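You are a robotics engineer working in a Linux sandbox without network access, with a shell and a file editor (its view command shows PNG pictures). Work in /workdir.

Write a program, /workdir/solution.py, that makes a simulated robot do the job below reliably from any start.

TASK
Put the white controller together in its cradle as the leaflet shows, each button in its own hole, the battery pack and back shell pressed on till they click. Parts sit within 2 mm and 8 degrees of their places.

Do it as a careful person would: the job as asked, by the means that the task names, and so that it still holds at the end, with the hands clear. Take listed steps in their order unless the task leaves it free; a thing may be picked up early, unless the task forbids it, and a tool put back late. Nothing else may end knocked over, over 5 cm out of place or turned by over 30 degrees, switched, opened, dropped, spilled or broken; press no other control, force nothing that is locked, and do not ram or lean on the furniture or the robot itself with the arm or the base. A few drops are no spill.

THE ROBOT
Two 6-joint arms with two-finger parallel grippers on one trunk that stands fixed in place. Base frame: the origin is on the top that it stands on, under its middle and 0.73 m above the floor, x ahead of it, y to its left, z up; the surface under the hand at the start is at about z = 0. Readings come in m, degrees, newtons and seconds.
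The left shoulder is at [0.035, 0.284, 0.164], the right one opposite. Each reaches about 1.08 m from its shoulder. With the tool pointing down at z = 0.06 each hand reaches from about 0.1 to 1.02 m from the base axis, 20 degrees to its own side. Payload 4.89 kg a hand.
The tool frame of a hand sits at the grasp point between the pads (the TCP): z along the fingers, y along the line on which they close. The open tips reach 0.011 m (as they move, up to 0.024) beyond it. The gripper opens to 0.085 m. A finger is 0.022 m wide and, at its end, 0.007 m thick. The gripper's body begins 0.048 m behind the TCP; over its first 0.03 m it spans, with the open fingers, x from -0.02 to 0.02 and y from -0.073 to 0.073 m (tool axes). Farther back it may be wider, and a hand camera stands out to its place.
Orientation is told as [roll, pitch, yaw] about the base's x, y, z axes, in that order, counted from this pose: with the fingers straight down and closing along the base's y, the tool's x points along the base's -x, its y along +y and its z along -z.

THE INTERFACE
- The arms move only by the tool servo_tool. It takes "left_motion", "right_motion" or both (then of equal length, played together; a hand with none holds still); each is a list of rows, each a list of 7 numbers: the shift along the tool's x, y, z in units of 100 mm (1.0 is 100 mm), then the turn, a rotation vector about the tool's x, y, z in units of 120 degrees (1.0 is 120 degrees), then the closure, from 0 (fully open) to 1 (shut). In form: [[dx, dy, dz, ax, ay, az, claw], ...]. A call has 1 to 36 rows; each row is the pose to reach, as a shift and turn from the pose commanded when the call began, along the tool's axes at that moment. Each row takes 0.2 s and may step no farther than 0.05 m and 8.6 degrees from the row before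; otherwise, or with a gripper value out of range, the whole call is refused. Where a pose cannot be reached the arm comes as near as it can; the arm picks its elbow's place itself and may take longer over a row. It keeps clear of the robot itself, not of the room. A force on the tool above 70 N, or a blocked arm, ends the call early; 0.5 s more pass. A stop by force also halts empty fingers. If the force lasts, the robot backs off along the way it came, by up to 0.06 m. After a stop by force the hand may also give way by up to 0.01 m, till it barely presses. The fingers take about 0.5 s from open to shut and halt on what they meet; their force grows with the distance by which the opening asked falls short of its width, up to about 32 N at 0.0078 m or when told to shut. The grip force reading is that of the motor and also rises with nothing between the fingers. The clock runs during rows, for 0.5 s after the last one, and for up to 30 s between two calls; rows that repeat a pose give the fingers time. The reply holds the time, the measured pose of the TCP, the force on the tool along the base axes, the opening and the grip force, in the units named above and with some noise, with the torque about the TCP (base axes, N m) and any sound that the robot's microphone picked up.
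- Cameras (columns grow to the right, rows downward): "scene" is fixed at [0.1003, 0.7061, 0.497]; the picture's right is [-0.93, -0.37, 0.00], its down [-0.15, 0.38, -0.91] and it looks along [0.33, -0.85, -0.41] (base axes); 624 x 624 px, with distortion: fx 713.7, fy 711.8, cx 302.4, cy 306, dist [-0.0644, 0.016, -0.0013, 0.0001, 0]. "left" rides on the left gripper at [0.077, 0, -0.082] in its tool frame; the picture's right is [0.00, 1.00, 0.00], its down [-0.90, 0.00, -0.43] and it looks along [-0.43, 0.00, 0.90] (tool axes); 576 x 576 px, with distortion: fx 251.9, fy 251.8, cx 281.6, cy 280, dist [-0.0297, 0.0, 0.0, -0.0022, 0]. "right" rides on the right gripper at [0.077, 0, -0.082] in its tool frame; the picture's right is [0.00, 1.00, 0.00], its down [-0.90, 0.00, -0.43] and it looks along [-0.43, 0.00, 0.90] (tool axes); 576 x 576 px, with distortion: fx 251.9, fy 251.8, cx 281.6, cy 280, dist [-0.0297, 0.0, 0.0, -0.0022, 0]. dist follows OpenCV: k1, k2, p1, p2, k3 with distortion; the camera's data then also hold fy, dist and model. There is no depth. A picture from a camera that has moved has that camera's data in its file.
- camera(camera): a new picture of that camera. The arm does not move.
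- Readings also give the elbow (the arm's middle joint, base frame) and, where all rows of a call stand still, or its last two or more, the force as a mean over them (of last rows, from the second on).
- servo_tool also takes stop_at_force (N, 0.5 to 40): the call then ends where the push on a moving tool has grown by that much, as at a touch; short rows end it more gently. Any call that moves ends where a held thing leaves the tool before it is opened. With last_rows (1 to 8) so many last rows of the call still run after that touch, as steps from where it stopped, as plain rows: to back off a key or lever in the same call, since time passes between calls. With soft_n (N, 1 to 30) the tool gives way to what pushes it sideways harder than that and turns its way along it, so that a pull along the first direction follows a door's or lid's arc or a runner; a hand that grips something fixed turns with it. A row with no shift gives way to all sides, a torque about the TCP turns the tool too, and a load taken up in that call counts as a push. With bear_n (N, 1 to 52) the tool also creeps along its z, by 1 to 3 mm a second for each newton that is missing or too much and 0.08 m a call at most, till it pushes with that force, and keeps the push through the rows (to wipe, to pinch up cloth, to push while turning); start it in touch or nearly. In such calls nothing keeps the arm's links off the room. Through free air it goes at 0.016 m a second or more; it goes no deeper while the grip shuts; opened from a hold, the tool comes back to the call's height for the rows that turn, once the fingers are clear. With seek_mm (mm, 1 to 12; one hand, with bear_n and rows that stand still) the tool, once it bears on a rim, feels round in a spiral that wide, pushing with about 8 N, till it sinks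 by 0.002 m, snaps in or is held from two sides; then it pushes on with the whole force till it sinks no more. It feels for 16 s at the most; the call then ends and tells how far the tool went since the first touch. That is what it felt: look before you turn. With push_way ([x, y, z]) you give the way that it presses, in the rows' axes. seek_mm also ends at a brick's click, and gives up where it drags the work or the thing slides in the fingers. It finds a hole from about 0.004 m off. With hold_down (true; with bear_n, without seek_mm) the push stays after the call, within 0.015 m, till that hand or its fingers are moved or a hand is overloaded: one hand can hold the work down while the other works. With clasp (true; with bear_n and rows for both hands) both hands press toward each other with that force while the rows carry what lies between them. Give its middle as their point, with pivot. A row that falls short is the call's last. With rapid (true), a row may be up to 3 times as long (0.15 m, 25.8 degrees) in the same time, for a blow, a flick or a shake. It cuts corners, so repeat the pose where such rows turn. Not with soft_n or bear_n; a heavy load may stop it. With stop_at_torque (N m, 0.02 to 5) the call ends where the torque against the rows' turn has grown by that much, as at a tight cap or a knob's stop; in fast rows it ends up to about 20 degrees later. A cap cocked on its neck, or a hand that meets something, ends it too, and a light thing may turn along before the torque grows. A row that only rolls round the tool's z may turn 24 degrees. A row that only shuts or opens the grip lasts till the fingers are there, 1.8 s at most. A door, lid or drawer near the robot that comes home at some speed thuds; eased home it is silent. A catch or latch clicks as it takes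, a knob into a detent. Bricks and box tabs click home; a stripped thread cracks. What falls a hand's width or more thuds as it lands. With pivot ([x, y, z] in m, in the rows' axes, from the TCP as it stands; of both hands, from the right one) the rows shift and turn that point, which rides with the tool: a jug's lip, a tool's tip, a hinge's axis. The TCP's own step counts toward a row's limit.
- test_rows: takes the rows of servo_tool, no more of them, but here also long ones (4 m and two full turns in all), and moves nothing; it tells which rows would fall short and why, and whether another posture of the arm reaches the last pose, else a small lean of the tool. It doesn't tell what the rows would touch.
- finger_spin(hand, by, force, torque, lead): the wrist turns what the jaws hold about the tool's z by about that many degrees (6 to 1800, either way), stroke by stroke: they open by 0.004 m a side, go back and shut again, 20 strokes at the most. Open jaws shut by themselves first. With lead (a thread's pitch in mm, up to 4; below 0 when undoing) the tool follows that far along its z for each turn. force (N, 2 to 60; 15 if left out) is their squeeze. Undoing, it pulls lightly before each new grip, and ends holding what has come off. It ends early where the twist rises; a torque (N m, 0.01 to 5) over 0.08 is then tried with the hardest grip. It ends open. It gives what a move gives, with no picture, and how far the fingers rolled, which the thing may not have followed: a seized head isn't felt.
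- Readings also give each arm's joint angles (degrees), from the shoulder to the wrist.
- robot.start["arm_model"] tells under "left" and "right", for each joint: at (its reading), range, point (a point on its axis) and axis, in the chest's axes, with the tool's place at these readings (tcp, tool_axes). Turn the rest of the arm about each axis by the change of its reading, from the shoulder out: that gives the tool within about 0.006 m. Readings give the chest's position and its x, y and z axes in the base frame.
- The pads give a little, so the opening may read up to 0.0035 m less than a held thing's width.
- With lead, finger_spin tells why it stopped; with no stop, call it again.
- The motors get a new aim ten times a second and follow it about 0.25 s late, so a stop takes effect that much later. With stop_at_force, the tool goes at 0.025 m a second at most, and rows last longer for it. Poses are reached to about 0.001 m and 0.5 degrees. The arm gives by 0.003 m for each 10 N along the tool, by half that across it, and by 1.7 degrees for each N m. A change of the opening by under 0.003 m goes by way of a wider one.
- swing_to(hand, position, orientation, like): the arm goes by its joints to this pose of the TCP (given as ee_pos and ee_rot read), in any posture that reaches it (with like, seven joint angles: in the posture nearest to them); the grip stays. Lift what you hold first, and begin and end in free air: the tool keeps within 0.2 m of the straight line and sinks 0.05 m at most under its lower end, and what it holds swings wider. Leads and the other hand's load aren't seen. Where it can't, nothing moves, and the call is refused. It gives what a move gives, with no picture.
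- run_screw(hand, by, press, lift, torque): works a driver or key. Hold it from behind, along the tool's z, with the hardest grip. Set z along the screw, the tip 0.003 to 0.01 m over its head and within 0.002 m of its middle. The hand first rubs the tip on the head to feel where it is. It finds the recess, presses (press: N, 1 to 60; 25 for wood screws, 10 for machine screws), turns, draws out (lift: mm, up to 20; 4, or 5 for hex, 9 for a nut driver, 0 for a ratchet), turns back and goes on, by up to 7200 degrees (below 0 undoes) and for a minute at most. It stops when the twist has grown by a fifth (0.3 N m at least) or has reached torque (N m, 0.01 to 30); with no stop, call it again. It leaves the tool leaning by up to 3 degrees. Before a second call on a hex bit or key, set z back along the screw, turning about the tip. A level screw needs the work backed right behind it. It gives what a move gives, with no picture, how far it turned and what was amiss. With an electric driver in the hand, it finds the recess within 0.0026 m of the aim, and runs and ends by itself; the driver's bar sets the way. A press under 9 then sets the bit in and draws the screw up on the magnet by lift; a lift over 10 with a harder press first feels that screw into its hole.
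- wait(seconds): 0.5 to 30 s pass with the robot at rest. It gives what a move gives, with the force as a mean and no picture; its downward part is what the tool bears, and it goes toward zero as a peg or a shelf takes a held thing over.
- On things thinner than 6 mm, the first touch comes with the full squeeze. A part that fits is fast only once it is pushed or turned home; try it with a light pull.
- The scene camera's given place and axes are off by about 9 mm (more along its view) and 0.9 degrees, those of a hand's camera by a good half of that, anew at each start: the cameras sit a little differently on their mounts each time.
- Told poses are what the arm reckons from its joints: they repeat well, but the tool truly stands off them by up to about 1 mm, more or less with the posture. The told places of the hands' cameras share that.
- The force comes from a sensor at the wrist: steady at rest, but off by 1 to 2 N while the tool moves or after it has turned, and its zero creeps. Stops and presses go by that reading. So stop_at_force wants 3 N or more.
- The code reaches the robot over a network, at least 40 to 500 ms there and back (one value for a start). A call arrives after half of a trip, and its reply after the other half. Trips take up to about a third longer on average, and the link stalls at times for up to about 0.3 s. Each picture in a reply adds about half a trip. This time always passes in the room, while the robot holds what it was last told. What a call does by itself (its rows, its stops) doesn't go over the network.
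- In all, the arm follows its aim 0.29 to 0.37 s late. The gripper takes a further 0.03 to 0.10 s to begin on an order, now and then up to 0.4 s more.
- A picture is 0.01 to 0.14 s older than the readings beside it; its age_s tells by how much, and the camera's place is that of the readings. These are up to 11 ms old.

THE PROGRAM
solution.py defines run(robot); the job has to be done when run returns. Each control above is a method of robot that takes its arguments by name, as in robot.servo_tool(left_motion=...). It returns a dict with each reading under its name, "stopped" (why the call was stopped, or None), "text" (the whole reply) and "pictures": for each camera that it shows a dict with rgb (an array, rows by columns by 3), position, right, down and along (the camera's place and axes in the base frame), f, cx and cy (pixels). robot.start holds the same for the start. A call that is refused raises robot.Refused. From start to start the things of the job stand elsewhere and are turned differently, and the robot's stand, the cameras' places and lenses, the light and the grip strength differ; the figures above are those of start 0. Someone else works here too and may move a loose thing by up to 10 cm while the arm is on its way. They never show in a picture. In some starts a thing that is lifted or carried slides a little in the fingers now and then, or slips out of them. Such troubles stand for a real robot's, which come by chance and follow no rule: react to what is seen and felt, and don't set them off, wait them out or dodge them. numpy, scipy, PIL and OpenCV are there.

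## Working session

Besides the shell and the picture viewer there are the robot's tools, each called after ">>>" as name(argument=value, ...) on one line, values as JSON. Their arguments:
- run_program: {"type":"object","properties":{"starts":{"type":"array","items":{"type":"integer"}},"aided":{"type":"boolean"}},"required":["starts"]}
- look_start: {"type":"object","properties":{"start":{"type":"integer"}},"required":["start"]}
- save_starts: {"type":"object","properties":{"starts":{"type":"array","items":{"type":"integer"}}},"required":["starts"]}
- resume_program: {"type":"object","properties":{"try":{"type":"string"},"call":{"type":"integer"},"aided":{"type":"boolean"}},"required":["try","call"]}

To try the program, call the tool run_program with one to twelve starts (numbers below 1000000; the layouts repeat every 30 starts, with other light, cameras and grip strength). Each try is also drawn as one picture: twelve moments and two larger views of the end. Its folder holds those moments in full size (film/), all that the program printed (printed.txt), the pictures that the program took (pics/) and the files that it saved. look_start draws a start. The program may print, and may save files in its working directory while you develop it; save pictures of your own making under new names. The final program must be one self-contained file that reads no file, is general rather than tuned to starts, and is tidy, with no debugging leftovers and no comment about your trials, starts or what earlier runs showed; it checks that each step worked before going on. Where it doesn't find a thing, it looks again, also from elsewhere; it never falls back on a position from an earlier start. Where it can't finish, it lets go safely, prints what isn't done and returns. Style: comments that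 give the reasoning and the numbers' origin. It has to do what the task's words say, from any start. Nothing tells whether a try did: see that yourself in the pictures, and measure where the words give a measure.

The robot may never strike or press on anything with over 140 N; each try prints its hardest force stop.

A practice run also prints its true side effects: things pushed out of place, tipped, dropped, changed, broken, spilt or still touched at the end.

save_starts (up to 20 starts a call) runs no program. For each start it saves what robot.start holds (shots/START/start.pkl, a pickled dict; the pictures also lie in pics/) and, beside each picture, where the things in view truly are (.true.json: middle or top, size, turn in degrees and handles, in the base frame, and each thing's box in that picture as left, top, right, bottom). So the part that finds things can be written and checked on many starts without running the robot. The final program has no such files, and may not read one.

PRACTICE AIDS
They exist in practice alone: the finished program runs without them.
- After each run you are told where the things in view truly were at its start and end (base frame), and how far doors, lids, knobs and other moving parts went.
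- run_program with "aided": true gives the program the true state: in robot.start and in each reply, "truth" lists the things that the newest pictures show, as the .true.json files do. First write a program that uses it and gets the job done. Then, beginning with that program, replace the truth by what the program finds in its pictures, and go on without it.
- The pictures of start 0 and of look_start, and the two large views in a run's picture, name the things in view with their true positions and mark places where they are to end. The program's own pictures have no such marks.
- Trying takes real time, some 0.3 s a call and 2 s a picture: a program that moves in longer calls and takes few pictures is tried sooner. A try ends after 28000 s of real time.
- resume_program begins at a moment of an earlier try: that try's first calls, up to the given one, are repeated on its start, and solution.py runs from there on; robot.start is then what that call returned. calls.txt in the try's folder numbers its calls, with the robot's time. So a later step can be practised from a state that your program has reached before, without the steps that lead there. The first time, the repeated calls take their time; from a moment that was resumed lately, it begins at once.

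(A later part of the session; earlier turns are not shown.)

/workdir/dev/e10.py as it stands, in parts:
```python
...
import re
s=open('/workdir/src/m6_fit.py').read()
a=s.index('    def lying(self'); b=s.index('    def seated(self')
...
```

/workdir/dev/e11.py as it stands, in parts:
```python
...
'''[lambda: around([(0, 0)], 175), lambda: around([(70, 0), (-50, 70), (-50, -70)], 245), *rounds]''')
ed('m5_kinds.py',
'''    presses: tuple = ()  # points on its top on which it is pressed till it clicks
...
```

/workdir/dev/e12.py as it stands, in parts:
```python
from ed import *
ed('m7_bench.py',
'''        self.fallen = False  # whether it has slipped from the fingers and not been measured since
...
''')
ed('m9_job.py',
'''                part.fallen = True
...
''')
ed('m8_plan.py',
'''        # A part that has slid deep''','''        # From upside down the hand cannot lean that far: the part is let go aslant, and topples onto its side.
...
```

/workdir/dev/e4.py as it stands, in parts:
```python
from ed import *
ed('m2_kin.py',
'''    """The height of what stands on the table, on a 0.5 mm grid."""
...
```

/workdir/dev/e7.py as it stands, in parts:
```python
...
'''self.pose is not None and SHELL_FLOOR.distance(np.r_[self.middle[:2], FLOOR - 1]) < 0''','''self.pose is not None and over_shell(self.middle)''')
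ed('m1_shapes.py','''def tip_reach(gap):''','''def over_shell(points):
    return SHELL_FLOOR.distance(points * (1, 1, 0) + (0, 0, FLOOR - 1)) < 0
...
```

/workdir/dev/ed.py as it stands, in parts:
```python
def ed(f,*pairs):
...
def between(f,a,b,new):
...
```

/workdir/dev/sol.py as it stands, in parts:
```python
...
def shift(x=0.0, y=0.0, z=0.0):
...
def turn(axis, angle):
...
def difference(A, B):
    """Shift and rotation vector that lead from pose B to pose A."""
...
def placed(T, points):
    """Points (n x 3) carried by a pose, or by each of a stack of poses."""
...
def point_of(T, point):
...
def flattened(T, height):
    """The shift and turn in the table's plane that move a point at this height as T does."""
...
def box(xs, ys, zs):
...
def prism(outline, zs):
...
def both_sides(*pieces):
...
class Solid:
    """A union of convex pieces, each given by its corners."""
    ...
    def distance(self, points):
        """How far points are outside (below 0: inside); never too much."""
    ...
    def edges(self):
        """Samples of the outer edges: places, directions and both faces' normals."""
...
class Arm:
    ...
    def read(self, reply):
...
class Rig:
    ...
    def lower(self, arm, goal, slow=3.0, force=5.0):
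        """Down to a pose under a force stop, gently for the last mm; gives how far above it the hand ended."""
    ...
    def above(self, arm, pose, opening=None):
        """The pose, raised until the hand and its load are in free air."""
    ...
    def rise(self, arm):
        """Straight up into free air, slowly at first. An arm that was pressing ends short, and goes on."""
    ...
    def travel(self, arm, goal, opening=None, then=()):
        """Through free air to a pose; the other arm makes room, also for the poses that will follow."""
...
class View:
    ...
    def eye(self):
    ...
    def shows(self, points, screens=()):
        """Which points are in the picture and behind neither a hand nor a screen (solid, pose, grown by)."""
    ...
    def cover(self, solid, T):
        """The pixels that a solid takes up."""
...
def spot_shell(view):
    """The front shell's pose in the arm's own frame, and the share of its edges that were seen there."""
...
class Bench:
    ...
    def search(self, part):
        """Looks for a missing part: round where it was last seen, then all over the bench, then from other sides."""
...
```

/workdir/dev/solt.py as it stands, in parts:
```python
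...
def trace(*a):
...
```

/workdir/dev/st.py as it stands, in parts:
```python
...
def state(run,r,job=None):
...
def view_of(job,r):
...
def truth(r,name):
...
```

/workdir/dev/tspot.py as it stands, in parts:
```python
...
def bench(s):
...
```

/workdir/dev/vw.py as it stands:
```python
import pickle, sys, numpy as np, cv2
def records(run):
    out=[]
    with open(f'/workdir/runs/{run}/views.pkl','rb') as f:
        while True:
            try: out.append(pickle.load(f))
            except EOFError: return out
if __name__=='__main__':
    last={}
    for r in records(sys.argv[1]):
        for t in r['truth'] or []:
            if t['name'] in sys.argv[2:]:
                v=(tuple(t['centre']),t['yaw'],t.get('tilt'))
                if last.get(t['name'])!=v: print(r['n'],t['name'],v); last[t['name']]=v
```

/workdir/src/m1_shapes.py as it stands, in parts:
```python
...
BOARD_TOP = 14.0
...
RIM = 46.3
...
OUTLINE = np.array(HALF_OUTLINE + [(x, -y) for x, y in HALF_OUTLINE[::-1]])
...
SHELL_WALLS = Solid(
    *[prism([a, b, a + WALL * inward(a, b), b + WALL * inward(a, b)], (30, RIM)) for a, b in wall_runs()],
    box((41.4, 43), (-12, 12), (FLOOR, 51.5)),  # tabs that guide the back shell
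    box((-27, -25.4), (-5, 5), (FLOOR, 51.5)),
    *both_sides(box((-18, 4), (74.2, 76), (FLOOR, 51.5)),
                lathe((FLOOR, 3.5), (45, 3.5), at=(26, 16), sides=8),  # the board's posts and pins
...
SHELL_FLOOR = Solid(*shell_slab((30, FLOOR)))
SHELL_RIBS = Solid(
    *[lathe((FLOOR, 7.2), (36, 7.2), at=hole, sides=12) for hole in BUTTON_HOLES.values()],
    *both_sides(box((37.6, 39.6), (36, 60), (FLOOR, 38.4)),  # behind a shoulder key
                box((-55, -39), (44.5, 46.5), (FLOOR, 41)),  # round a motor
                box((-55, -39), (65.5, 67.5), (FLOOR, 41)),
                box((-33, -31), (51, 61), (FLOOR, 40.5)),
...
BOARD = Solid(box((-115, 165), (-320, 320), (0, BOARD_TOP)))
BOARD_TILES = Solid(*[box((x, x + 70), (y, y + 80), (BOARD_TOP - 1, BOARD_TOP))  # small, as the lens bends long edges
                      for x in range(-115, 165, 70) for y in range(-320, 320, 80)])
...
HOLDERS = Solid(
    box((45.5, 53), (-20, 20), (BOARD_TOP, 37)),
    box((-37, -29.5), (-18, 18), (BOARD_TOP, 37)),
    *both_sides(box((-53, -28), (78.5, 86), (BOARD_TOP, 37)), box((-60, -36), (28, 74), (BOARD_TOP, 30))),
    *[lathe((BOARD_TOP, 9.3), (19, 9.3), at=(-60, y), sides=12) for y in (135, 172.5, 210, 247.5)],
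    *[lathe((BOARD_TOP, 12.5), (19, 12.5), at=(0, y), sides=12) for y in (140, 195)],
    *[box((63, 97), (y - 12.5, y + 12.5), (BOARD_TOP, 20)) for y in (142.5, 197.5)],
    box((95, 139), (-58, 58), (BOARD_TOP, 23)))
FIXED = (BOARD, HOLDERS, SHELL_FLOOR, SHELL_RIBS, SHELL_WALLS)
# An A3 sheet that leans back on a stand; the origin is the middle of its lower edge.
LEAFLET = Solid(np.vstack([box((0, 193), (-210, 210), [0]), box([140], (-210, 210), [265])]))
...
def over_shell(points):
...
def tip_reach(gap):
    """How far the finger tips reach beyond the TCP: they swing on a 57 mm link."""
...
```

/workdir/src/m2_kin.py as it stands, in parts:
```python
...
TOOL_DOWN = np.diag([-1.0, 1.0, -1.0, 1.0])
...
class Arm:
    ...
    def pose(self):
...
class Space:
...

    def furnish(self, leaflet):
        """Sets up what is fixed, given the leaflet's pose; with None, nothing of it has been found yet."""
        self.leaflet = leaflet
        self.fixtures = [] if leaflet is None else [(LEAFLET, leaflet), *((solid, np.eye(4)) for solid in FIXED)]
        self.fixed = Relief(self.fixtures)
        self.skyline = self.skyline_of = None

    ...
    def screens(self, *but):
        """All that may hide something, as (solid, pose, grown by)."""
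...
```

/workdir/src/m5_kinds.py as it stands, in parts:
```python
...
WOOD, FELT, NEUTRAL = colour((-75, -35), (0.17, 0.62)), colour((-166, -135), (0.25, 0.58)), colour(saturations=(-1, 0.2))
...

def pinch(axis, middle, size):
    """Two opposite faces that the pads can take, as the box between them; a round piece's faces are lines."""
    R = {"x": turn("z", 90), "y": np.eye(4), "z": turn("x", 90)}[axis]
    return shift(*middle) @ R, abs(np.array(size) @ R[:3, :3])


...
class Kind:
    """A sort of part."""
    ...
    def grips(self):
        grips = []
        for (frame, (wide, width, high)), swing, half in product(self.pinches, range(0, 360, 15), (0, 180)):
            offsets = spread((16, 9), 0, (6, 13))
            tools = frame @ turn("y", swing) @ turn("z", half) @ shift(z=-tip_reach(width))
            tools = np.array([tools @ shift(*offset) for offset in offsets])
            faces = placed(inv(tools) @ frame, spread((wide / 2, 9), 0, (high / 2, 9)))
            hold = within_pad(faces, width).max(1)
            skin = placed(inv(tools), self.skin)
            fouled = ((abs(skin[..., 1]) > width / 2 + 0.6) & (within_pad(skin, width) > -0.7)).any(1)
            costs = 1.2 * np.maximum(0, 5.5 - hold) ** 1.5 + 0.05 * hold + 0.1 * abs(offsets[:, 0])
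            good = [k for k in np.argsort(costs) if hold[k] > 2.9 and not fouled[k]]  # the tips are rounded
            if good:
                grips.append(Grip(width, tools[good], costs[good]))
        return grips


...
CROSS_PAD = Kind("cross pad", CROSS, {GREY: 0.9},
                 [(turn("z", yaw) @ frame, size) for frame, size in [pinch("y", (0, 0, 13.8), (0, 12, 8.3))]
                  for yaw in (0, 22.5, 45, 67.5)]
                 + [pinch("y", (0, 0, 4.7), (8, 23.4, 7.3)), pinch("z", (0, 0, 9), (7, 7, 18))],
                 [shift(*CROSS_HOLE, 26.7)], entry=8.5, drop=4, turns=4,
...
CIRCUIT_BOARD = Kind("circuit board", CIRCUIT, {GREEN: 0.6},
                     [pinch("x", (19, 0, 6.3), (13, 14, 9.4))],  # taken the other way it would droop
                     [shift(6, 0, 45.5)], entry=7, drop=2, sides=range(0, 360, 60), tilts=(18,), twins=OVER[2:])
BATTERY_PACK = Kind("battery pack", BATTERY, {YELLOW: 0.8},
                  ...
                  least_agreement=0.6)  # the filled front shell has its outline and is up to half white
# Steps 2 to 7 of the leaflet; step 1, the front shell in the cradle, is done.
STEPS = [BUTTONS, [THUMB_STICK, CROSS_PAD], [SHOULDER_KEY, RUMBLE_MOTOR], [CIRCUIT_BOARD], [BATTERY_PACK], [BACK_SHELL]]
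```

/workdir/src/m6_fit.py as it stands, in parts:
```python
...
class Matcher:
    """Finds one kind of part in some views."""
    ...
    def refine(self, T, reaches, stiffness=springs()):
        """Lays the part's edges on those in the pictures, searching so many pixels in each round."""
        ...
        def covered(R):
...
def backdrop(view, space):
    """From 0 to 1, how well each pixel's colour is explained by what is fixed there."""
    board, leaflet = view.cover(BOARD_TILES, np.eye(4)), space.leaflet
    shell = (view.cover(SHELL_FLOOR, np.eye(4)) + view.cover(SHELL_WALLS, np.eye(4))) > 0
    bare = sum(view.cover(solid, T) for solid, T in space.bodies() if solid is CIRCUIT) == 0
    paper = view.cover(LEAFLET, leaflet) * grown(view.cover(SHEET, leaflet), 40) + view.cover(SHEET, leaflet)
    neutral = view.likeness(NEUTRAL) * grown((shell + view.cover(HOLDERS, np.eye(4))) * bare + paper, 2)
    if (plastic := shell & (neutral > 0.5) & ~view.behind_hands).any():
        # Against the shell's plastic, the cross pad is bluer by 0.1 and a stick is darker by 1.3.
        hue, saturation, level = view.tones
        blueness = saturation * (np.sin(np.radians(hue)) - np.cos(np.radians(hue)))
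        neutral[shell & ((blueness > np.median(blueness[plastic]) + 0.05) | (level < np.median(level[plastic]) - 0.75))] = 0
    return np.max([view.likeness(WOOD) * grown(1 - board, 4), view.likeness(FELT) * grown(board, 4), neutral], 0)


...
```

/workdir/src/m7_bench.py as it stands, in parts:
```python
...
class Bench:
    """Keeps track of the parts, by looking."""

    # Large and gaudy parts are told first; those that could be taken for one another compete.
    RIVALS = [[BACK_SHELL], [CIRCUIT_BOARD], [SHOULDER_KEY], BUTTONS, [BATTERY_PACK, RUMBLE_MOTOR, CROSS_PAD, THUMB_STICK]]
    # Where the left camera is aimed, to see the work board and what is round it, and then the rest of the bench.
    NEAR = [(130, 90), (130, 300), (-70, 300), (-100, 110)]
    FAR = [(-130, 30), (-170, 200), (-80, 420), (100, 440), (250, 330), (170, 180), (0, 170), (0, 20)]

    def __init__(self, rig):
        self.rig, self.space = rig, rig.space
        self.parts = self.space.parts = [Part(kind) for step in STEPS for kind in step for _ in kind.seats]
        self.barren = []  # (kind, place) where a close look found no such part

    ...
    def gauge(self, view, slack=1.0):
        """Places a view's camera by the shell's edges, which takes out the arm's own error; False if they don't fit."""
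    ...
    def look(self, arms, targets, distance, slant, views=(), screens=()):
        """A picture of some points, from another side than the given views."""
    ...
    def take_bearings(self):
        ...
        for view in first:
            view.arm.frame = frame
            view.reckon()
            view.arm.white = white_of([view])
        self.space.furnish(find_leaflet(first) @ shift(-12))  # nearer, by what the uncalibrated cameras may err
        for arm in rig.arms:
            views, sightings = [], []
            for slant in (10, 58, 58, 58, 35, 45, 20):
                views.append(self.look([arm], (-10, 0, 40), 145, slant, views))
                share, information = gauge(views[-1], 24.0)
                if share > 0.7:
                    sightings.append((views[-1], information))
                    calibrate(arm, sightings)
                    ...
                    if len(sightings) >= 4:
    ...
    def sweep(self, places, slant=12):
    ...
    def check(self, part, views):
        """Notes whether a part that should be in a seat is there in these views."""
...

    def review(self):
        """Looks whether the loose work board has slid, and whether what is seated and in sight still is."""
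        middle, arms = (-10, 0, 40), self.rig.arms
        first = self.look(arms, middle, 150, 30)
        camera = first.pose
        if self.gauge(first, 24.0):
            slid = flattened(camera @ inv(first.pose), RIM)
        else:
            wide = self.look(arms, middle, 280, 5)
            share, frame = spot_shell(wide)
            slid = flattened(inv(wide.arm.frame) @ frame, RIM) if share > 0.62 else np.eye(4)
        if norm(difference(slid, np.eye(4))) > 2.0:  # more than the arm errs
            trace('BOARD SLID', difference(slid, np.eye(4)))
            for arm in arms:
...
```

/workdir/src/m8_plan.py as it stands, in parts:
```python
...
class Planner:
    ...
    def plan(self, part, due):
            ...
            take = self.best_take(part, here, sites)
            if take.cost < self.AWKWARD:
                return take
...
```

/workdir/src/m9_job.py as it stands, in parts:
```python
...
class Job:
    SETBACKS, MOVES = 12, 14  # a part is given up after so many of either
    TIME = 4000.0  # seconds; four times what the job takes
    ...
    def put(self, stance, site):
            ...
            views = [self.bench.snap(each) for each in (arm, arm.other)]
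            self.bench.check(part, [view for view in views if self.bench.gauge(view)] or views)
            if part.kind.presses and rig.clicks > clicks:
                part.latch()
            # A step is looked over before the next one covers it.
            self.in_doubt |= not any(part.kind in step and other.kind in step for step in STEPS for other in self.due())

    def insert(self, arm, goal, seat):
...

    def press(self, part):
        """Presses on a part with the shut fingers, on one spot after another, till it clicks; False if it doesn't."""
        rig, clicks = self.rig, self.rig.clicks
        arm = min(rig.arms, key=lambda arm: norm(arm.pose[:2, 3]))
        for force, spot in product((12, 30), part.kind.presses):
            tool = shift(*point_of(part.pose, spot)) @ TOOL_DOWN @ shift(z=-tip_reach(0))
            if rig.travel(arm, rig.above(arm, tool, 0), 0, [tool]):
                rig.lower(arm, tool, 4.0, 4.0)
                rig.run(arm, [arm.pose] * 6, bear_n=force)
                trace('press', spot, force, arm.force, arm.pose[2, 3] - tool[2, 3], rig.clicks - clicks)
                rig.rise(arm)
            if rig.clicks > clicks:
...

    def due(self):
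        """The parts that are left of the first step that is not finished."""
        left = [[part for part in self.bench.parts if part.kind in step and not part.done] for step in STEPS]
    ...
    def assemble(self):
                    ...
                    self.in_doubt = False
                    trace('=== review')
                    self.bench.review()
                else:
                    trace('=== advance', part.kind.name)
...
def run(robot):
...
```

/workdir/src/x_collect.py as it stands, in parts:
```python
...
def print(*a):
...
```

View /tmp/s.png

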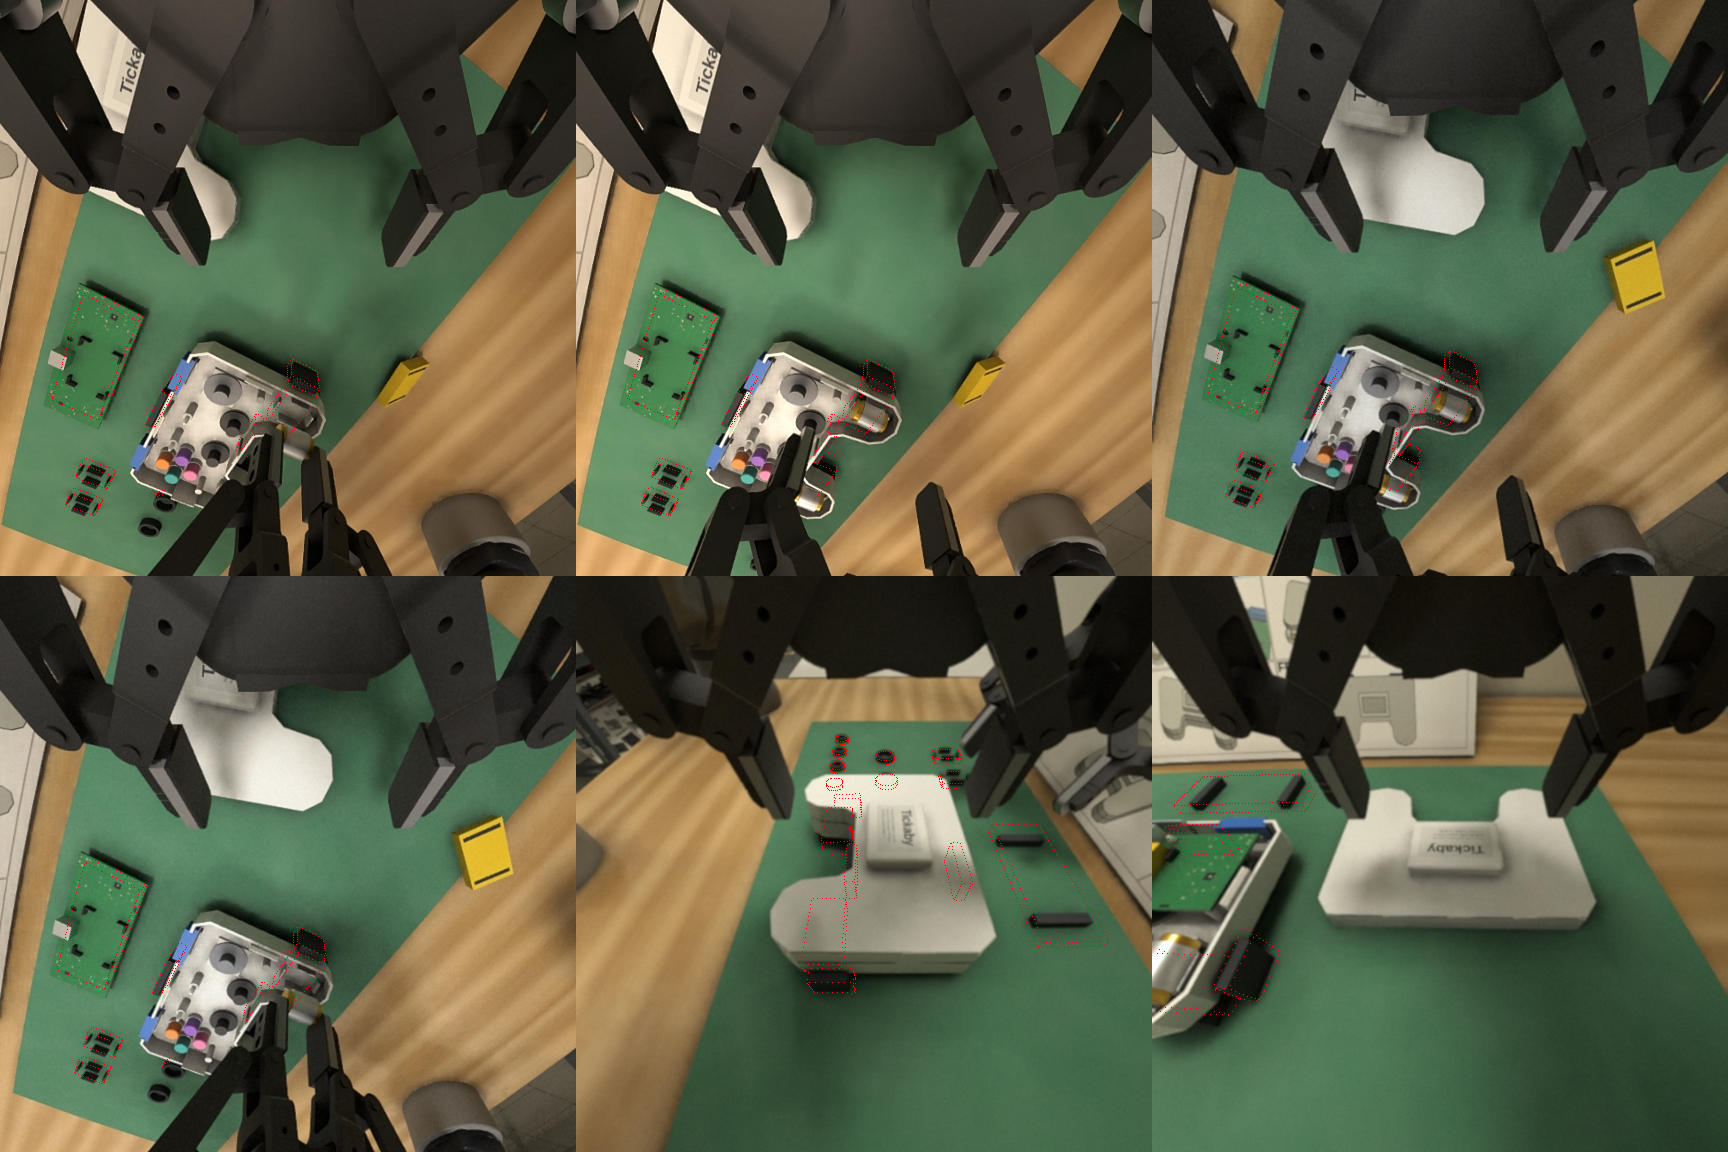

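```bash
cd /workdir/dev; cat > e13.py <<'EOF'
from ed import *
ed('m1_shapes.py',
'''    box((95, 139), (-58, 58), (BOARD_TOP, 23)))
FIXED = (BOARD, HOLDERS, SHELL_FLOOR, SHELL_RIBS, SHELL_WALLS)
''','''    *both_sides(box((97, 137), (36, 44), (BOARD_TOP, 23))))
''')
ed('m5_kinds.py',
'''def pinch(axis, middle, size):
''','''def pinch(axis, middle, size, yaw=0.0, price=0.0):
''',
'''    return shift(*middle) @ R, abs(np.array(size) @ R[:3, :3])
''','''    return turn("z", yaw) @ shift(*middle) @ R, abs(np.array(size) @ R[:3, :3]), price
''',
'''(frame, (wide, width, high)), swing''','''(frame, (wide, width, high), price), swing''',
'''            costs = 1.2 * np.maximum''','''            costs = price + 1.2 * np.maximum''',
'''                 [(turn("z", yaw) @ frame, size) for frame, size in [pinch("y", (0, 0, 13.8), (0, 12, 8.3))]
                  for yaw in (0, 22.5, 45, 67.5)]
''','''                 [pinch("y", (0, 0, 13.8), (0, 12, 8.3), yaw) for yaw in (0, 22.5, 45, 67.5)]
''',
'''                     [pinch("x", (19, 0, 6.3), (13, 14, 9.4))],  # taken the other way it would droop
''','''                     [pinch("x", (19, 0, 6.3), (13, 14, 9.4)),
                      pinch("y", (19, 0, 6.3), (13, 14, 9.4), price=12)],  # held this way it droops
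''',
'''# Steps 2 to 7''','''WORK_BOARD = Kind("work board", Solid(box((-115, 165), (-320, 320), (BOARD_TOP - 0.1, BOARD_TOP))), {FELT: 1.0},
                  pinches=[], seats=[], entry=0, drop=0)
# Steps 2 to 7''')
ed('m2_kin.py',
'''    def furnish(self, leaflet):
        """Sets up what is fixed, given the leaflet's pose; with None, nothing of it has been found yet."""
        self.leaflet = leaflet
        self.fixtures = [] if leaflet is None else [(LEAFLET, leaflet), *((solid, np.eye(4)) for solid in FIXED)]
''','''    def furnish(self, leaflet, board=np.eye(4)):
        """Sets up what stays where it is, given two poses; with None, nothing of it has been found yet."""
        self.leaflet, self.board = leaflet, board
        shell = [(solid, np.eye(4)) for solid in (SHELL_FLOOR, SHELL_RIBS, SHELL_WALLS)]
        self.fixtures = [] if leaflet is None else [(BOARD, board), (HOLDERS, board), (LEAFLET, leaflet), *shell]
''')
ed('m6_fit.py',
'view.cover(BOARD_TILES, np.eye(4))','view.cover(BOARD_TILES, space.board)',
'view.cover(HOLDERS, np.eye(4))','view.cover(HOLDERS, space.board)')
between('m7_bench.py','    def review(self):',None,'''    def find_shell(self):
        """The pose that the loose shell has now, and a view of it."""
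        view = self.look(self.rig.arms, self.SHELL, 150, 30)
        camera = view.pose
        if self.gauge(view, 24.0):
            return camera @ inv(view.pose), view
        wide = self.look(self.rig.arms, self.SHELL, 280, 5)
        share, frame = spot_shell(wide)
        return inv(wide.arm.frame) @ frame if share > 0.62 else np.eye(4), view

    def follow(self, shell):
        """Moves the work frame to the shell. That has play in its cradle, so the board is placed by its own edges."""
        space = self.space
        for arm in self.rig.arms:
            arm.frame = arm.frame @ shell
        space.furnish(inv(shell) @ space.leaflet, space.board)
        matcher = Matcher(WORK_BOARD, self.sweep(self.NEAR[1:3]), space.screens()[1:])
        fit = matcher.refine(space.board, (24, 16, 10, 6, 4, 3), np.diag([0.01, 0.01, 1e6, 1e7, 1e7, 0.1]))
        trace('SHELL MOVED', difference(shell, np.eye(4)), 'board', fit.score, difference(fit.pose, np.eye(4)))
        if fit.score > 0.4:
            for part in self.parts:
                if part.pose is not None and not over_shell(part.middle):
                    on_board = BOARD.distance(point_of(inv(space.board), part.middle) * (1, 1, 0) + (0, 0, 1)) < 0
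                    part.pose = (fit.pose @ inv(space.board) if on_board else inv(shell)) @ part.pose
            space.furnish(space.leaflet, fit.pose)

    def review(self, shell, first):
        """Follows the shell if it has moved, and looks whether what is seated and in sight still is."""
        if norm(difference(flattened(shell, RIM), np.eye(4))) > 2.0:  # more than the arm errs
            self.follow(flattened(shell, RIM))
            _, first = self.find_shell()
        views = [first, self.look(self.rig.arms, self.SHELL, 150, 30, [first])]
        self.gauge(views[1]) or self.gauge(views[1], 4.0)
        for part in self.parts:
            if part.seat is not None and not part.clicked and not self.space.covered(part):
                points = placed(part.pose, part.kind.skin)
                if all(view.shows(points, self.space.screens(part)).mean() > 0.15 for view in views):
                    self.check(part, views)
''')
ed('m7_bench.py',
'''    # Where the left camera is aimed,''','''    SHELL = (-10, 0, 40)  # its middle
    # Where the left camera is aimed,''',
'self.look([arm], (-10, 0, 40), 145','self.look([arm], self.SHELL, 145',
'''        self.gauge(views[1]) or self.gauge(views[1], 4.0)
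''','''        self.gauge(views[1], 4.0)
''')
ed('m8_plan.py',
'''take.cost < self.AWKWARD:''','''take.cost < self.AWKWARD + part.moves:  # if moving it doesn't help, it has to do''')
ed('m9_job.py',
'SETBACKS, MOVES = 12, 14','SETBACKS, MOVES = 12, 20',
'''            self.bench.check(part, [view for view in views if self.bench.gauge(view)] or views)
''','''            gauged = [view for view in views if self.bench.gauge(view)]
            self.bench.check(part, gauged or views)
''',
'''            self.in_doubt |= not any(part.kind in step and other.kind in step for step in STEPS for other in self.due())
''','''            goes_on = any(part.kind in step and other.kind in step for step in STEPS for other in self.due())
            self.in_doubt |= not (gauged and goes_on)
''',
'''        arm = min(rig.arms, key=lambda arm: norm(arm.pose[:2, 3]))
        for force, spot in product((12, 30), part.kind.presses):
            tool = shift(*point_of(part.pose, spot)) @ TOOL_DOWN @ shift(z=-tip_reach(0))
            if rig.travel(arm, rig.above(arm, tool, 0), 0, [tool]):
                rig.lower(arm, tool, 4.0, 4.0)
                rig.run(arm, [arm.pose] * 6, bear_n=force)
                trace('press', spot, force, arm.force, arm.pose[2, 3] - tool[2, 3], rig.clicks - clicks)
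''','''        for force, spot in product((12, 30), part.kind.presses):
            if arm := self.touch(point_of(part.pose, spot), 4.0):
                rig.run(arm, [arm.pose] * 6, bear_n=force)
                trace('press', spot, force, arm.force, rig.clicks - clicks)
''',
'''    def press(self, part):
''','''    def touch(self, spot, force):
        """Lowers the nearer hand's shut fingers to a spot, or till they push with a force; gives that arm or None."""
        rig, tool = self.rig, shift(*spot) @ TOOL_DOWN @ shift(z=-tip_reach(0))
        for arm in sorted(rig.arms, key=lambda arm: norm(arm.pose[:3, 3] - spot)):
            if rig.travel(arm, rig.above(arm, tool, 0), 0, [tool]):
                rig.lower(arm, tool, force, force)
                return arm
        return None

    def press(self, part):
''',
'''    def due(self):
''','''    def review(self):
        """Looks the shell over. If a push on one corner has tipped it in its cradle, the high corner is pushed back."""
        shell, view = self.bench.find_shell()
        rim = placed(shell, prism(OUTLINE, [RIM]))
        x, y, z = rim[rim[:, 2].argmax()]
        trace('=== review: rim %.1f to %.1f' % (rim[:, 2].min() - RIM, z - RIM))
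        if z - max(RIM, rim[:, 2].min()) > 3 and (arm := self.touch((x, y, RIM), 10.0)):
            self.rig.rise(arm)
            shell, view = self.bench.find_shell()
        self.bench.review(shell, view)

    def due(self):
''',
'''                    trace('=== review')
                    self.bench.review()
''','''                    self.review()
''')
EOF
python e13.py; ./build.sh; grep -n "FIXED" ../src/*.py; python dr.py 017_start17 | sed -n 1,60p | cut -c1-170
```

```text
96 p19 m2 s0.60 r0.29 a1.00 teal [-99.9 55.7 21.3] t4 y80 err [-0.6 -1.1 -1.9] t0 y28.0 
     plan left w 12 costs 1.3 0.9 0.7 open 24 24 lean 4 0 seat 0
116 TEST DROP teal [0. 0. 0.]
118 ! teal has left the fingers
134 p23 m2 s0.76 r0.37 a0.82 teal [11. 59.3 35.8] t0 y-100 err [0.3 -0.4 -0.4] t1 y-47.0 ->seated
146 p27 m2 s0.90 r0.40 a1.00 pink [98. 335.6 6.3] t90 y-10 err [0.8 -0.9 0.] t90 y-10.0 
     plan left w 12 costs 7.2 5.1 2.4 open 24 24 lean 45 45 seat None
157 stopped left stopped in row 15 (left hand): the force on the tool changed by as much as wa
159 ! fingers shut to 0 mm, not on the pink's 12
174 p32 m2 s0.09 r0.06 a0.00 pink [110.3 324.8 10.1] t90 y82 err [9. -62.7 3.9] t90 y169.0 
174 ! pink is not where it was seen
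188 p36 m2 s0.89 r0.31 a0.93 purple [108.4 132.8 22.8] t0 y-121 err [0.6 -0.6 -0.4] t0 y-36.0 
     plan left w 12 costs 0.6 0.5 0.3 open 24 24 lean 0 0 seat 0
201 TEST DROP purple [0. 0. 0.]
203 ! purple has left the fingers
216 p40 m2 s0.77 r0.53 a0.98 purple [10.8 33.2 35.8] t0 y-93 err [0.1 -0.4 -0.4] t0 y-102.0 ->seated
230 p44 m2 s0.86 r0.31 a0.72 orange [18.4 137. 22.6] t0 y-97 err [0.5 -0.6 -0.6] t0 y80.0 
     plan left w 12 costs 1.4 4.7 1.1 open 24 19 lean 0 0 seat 0
243 TEST DROP orange [0. 0. 0.]
245 ! orange has left the fingers
255 p48 m2 s0.89 r0.44 a0.80 orange [24. 45.8 35.8] t1 y-93 err [0.3 -0.8 -0.5] t1 y93.0 ->seated
274 p53 m2 s0.94 r0.50 a1.00 pink [101.7 387. 6.3] t90 y-11 err [0.4 -0.5 0.1] t90 y169.0 
     plan left w 12 costs 8.4 4.7 2.4 open 24 24 lean 45 45 seat None
328 p58 m2 s0.89 r0.37 a1.00 pink [18.8 248.1 22.4] t0 y-97 err [0.8 -0.5 -0.8] t0 y80.0 
     plan left w 12 costs 3.2 4.8 1.3 open 24 24 lean 15 15 seat 0
341 TEST DROP pink [2.36 20.56 -0.]
343 ! pink has left the fingers
353 p62 m2 s0.74 r0.51 a1.00 pink [-19.1 36.7 39.] t90 y-29 err [0.2 -1. -0.3] t90 y151.0 
370 p66 m2 s0.77 r0.37 a1.00 pink [-19. 36.6 38.9] t90 y-29 err [0.3 -1. -0.3] t90 y151.0 
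370 NUDGE pink left [7. -12.12 0. 0. 0. 0.] lean 0
395 p70 m2 s0.82 r0.42 a1.00 pink [-19.7 37. 38.7] t90 y-34 err [0.6 -0.6 -0.5] t90 y145.0 
     plan right w 12 costs 9.0 3.1 3.9 open 16 24 lean 30 30 seat None
435 p75 m2 s0.90 r0.63 a1.00 pink [-25.6 -204.1 20.5] t90 y30 err [1.1 -0.8 0.2] t90 y-150.0 
     plan right w 12 costs 5.9 4.7 1.2 open 24 24 lean 45 45 seat None
471 p80 m2 s0.98 r0.35 a1.00 pink [-49.2 -170.6 23.3] t0 y-94 err [0.5 -0.4 0.1] t0 y-45.0 
     plan right w 12 costs 3.2 6.0 1.3 open 24 24 lean 15 15 seat 0
514 p89 m2 s0.73 r0.26 a0.95 stick [-160. -9.9 13.8] t0 y-103 err [0.4 -0.8 -0.5] t0 y-52.0 
     plan right w 11 costs 0.8 0.4 0.3 open 23 23 lean 0 0 seat 1
532 TEST DROP stick [-20.52 1.4 -0.]
535 ! stick has left the fingers
544 p93 m2 s0.78 r0.29 a0.95 stick [-69.4 -15.6 27.4] t130 y111 err [0. -1.3 0.2] t130 y-91.0 
563 p97 m2 s0.79 r0.29 a0.94 stick [-69.5 -15.6 27.4] t129 y108 err [-0.1 -1.3 0.2] t130 y-91.0 
     plan left w 17 costs 9.8 0.9 1.1 open 24 29 lean 48 13 seat None
606 p102 m2 s0.92 r0.30 a0.76 stick [23.2 252.1 25.] t77 y89 err [1.2 -0.5 -0.2] t77 y-91.0 
     plan right w 11 costs 4.8 4.3 1.1 open 23 23 lean 32 45 seat None
658 p107 m2 s0.62 r0.28 a1.00 stick [-34.1 -203. 28.7] t0 y-88 err [0.7 -0.7 0.4] t0 y-40.0 
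     plan right w 11 costs 1.6 0.5 0.3 open 23 23 lean 0 0 seat 1
695 p114 m2 s0.87 r0.25 a0.72 stick [-25.6 191. 28.5] t0 y-89 err [0.4 -0.6 0.2] t0 y109.0 
     plan left w 11 costs 0.6 1.9 0.3 open 23 18 lean 0 0 seat 0
709 TEST DROP stick [-1.44 17.47 -0.]
711 ! stick has left the fingers
722 p118 m2 s0.73 r0.25 a1.00 stick [-30.2 45.1 46.6] t58 y42 err [0.1 -0.6 0.3] t58 y-8.0 
739 p122 m2 s0.81 r0.30 a1.00 stick [-30.2 45.1 46.5] t58 y47 err [0.1 -0.6 0.3] t58 y-8.0 
     plan right w 11 costs 5.6 2.1 0.5 open 23 18 lean 43 15 seat 0
800 p131 m4 s0.72 r0.71 a1.00 cross pad [-131.3 314.3 8.7] t0 y10 err [0.5 -0.6 -0.5] t0 y99.0 
     plan left w 12 costs 2.3 1.9 0.3 open 24 24 lean 15 15 seat 0
826 TEST DROP cross pad [-9.61 24.69 -0.]
828 ! cross pad has left the fingers
858 p137 m4 s0.69 r0.62 a1.00 cross pad [7.4 -20.8 44.1] t14 y-92 err [-0.2 -0.4 -0.2] t14 y-92.0 
884 p142 m3 s0.63 r0.56 a1.00 cross pad [7.4 -20.9 44.1] t14 y-91 err [-0.2 -0.5 -0.1] t14 y-92.0 
```

```bash
cd /workdir/dev; cat > t35.py <<'EOF'
from st import *
import re
for run in ('017_start17','017_start6','016_start2','016_start12'):
    R=records(run); job=state(run,R[20]); L=open(f'/workdir/runs/{run}/log.txt').read().split('=== review')[1:]
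    for l in L:
        n=int(re.search(r'pic (\d+)',l).group(1)); v=view_of(job,R[n]); c=v.pose; ok=job.bench.gauge(v,24.0); s=c@inv(v.pose)
        rim=placed(s,prism(OUTLINE,[RIM])); t=truth(R[n],'front shell')
        print(run,n,ok,'%.1f %.1f'%(rim[:,2].min()-RIM,rim[:,2].max()-RIM),rim[rim[:,2].argmax()].round(),difference(flattened(s,RIM),np.eye(4)).round(1),t and t[0][1])
EOF
python t35.py
```

```text
017_start17 24 True 0.1 0.4 [-57. -78.  47.] [ 0.1 -0.   0.   0.   0.  -0. ] 0
017_start17 29 True -0.1 0.4 [-57. -78.  47.] [ 0.1 -0.3  0.   0.   0.  -0. ] 0
017_start17 33 True 0.1 0.4 [ 35. -78.  47.] [ 0.3 -0.3  0.   0.   0.  -0. ] 0
017_start17 41 True -0.2 0.1 [ 45. -70.  46.] [ 0.2 -0.   0.   0.   0.  -0.1] 0
017_start17 49 True -0.2 0.2 [ 45. -70.  46.] [ 0. -0.  0.  0.  0. -0.] 0
017_start17 63 True -0.3 -0.2 [-57. -78.  46.] [-0.1  0.1  0.   0.   0.   0. ] 0
017_start17 67 True -0.6 0.2 [ 35. -78.  46.] [-0.1  0.2  0.   0.   0.  -0. ] 0
017_start17 86 True -0.2 0.1 [-57. -78.  46.] [ 0.1  0.1  0.   0.   0.  -0.2] 0
017_start17 94 True 0.1 0.5 [-57. -78.  47.] [ 0.3  0.3  0.   0.   0.  -0.2] 0
017_start17 119 True -0.6 -0.1 [-57. -78.  46.] [ 0.   0.3  0.   0.   0.  -0.1] 0
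017_start17 138 True -0.1 0.1 [-57. -78.  46.] [ 0.1 -0.1  0.   0.   0.  -0.1] 0
017_start17 148 True -0.3 0.3 [ 36. -78.  47.] [ 0.5 -0.2  0.   0.   0.   0.1] 0
017_start17 158 True -0.3 0.1 [ 36. -78.  46.] [0.4 0.1 0.  0.  0.  0.1] 0
017_start17 164 True -0.1 0.1 [-68. -70.  46.] [0.2 0.2 0.  0.  0.  0. ] 0
017_start17 172 True -0.2 0.2 [-57. -78.  46.] [0.3 0.2 0.  0.  0.  0. ] 0
017_start17 185 True -0.2 11.3 [-75. -53.  58.] [-1.3  1.4  0.   0.   0.  -1.7] 5
017_start17 190 True -0.6 10.8 [-72. -56.  57.] [-0.3 -0.2  0.   0.   0.  -0.1] 5
017_start17 194 True -0.7 10.8 [-72. -56.  57.] [-0.2 -0.2  0.   0.   0.   0. ] 5
017_start17 198 True -0.6 10.9 [-72. -56.  57.] [-0.1 -0.1  0.   0.   0.  -0.1] 5
017_start17 209 False 0.0 0.0 [45. 70. 46.] [ 0. -0.  0.  0.  0. -0.] 1
017_start17 216 False 0.0 0.0 [45. 70. 46.] [-0.  0.  0.  0.  0.  0.] 1
017_start17 221 False -0.0 0.0 [45. 70. 46.] [0. 0. 0. 0. 0. 0.] 1
017_start17 226 False -0.0 -0.0 [-57.  78.  46.] [-0. -0.  0.  0.  0. -0.] 1
017_start17 236 False 0.0 0.0 [-72. -56.  46.] [-0.  0.  0.  0.  0. -0.] 1
017_start17 243 False -0.0 0.0 [ 45. -70.  46.] [-0. -0.  0.  0.  0. -0.] 1
017_start17 249 False 0.0 0.0 [45. 70. 46.] [-0. -0.  0.  0.  0. -0.] 1
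017_start17 254 False -0.0 -0.0 [-68.  70.  46.] [-0.  0.  0.  0.  0.  0.] 1
017_start17 263 False -0.0 0.0 [45. 70. 46.] [-0.  0.  0.  0.  0.  0.] 1
017_start17 322 False 0.0 0.0 [45. 70. 46.] [-0. -0.  0.  0.  0.  0.] 1
017_start17 329 False -0.0 0.0 [-57.  78.  46.] [ 0. -0.  0.  0.  0. -0.] 1
017_start17 335 False 0.0 0.0 [ 35. -78.  46.] [-0.  0.  0.  0.  0.  0.] 1
017_start17 341 False 0.0 0.0 [45. 70. 46.] [-0.  0.  0.  0.  0. -0.] 1
017_start17 351 False 0.0 0.0 [35. 78. 46.] [0. 0. 0. 0. 0. 0.] 1
017_start17 358 False -0.0 0.0 [-57.  78.  46.] [-0.  0.  0.  0.  0. -0.] 1
017_start17 392 False -0.0 0.0 [ 35. -78.  46.] [ 0.  0.  0.  0.  0. -0.] 1
017_start17 402 False -0.0 -0.0 [45. 70. 46.] [-0.  0.  0.  0.  0. -0.] 1
017_start6 24 True -0.1 0.4 [46. 70. 47.] [ 0.5 -0.2  0.   0.   0.  -0. ] 0
017_start6 49 True -0.2 -0.1 [45. 70. 46.] [0.1 0.2 0.  0.  0.  0.1] 0
017_start6 77 True -0.1 0.2 [33. 81. 46.] [0.2 1.8 0.  0.  0.  1.9] 0
017_start6 93 True 0.1 0.2 [ 34. -78.  47.] [-0.6 -0.3  0.   0.   0.  -0.1] 0
017_start6 102 True -0.2 -0.0 [ 45. -70.  46.] [-0.2 -0.3  0.   0.   0.   0. ] 0
017_start6 110 True -0.4 0.0 [45. 70. 46.] [-0.2 -0.3  0.   0.   0.   0. ] 0
017_start6 139 True -0.4 0.1 [45. 70. 46.] [-0.5 -0.   0.   0.   0.   0. ] 0
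017_start6 149 True -0.2 0.0 [-68. -70.  46.] [-0.4  0.2  0.   0.   0.   0.1] 0
017_start6 162 True -0.1 0.3 [35. 78. 47.] [ 0.1  0.1  0.   0.   0.  -0. ] 0
017_start6 170 True -0.2 0.0 [-57.  78.  46.] [-0.5  0.1  0.   0.   0.  -0. ] 0
017_start6 185 True -0.1 0.2 [35. 78. 47.] [-0.  -0.1  0.   0.   0.   0.1] 0
017_start6 193 True -0.0 0.0 [-72.  56.  46.] [ 0.  -0.1  0.   0.   0.   0.1] 0
017_start6 203 True -0.3 -0.0 [ 45. -70.  46.] [-0.1 -0.2  0.   0.   0.  -0.1] 0
017_start6 210 True -0.3 -0.2 [35. 78. 46.] [-0.2  0.   0.   0.   0.  -0. ] 0
017_start6 219 True -0.1 0.3 [-57. -78.  47.] [-0.5 -0.1  0.   0.   0.   0.1] 0
017_start6 233 True 0.2 0.5 [-69. -70.  47.] [-0.5 -0.1  0.   0.   0.  -0.1] 0
017_start6 238 True -0.3 0.3 [ 35. -78.  47.] [-0.1 -0.3  0.   0.   0.  -0. ] 0
017_start6 243 True -0.1 0.3 [-57.  78.  47.] [ 0.3 -0.2  0.   0.   0.   0. ] 0
017_start6 248 True -0.1 0.1 [-68. -70.  46.] [-0.2 -0.1  0.   0.   0.   0.1] 0
017_start6 253 True -0.0 0.3 [-57. -79.  47.] [ 0.  -0.4  0.   0.   0.   0.1] 0
017_start6 260 False -0.0 -0.0 [45. 70. 46.] [-0.  0.  0.  0.  0.  0.] 0
016_start2 28 True -0.2 0.1 [-57. -78.  46.] [-0.3 -0.1  0.   0.   0.  -0. ] 0
016_start2 32 True -0.4 0.0 [-68. -70.  46.] [-0.2 -0.1  0.   0.   0.  -0. ] 0
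016_start2 62 True 0.1 0.4 [-68.  70.  47.] [ 0.2 -0.6  0.   0.   0.  -0.3] 0
016_start2 79 True -0.3 0.1 [-72. -56.  46.] [-0.  -0.4  0.   0.   0.  -0.3] 0
016_start2 107 True 0.0 0.2 [-56. -79.  47.] [ 0.6 -0.7  0.   0.   0.   0.1] 0
016_start2 137 True 0.0 0.2 [-68. -71.  46.] [-0.1 -0.4  0.   0.   0.   0.1] 0
016_start2 146 True -0.2 0.0 [-72.  55.  46.] [ 0.2 -0.7  0.   0.   0.  -0.1] 0
016_start12 56 True -0.2 -0.0 [45. 71. 46.] [-0.   0.4  0.   0.   0.   0.2] 0
016_start12 79 True -0.1 0.1 [-68. -70.  46.] [-0.4  0.6  0.   0.   0.   0.2] 0
016_start12 84 True -0.2 -0.1 [-73. -55.  46.] [-0.8  1.2  0.   0.   0.   0.1] 0
016_start12 88 True -0.2 0.0 [-69.  71.  46.] [-0.7  1.2  0.   0.   0.   0.2] 0
016_start12 119 True -0.4 -0.0 [-57.  79.  46.] [-0.5  0.7  0.   0.   0.  -0.1] 0
016_start12 128 True -0.2 -0.1 [ 45. -69.  46.] [0.1 0.4 0.  0.  0.  0.1] 0
016_start12 137 True 0.0 0.3 [ 36. -77.  47.] [0.3 0.6 0.  0.  0.  0.1] 0
```

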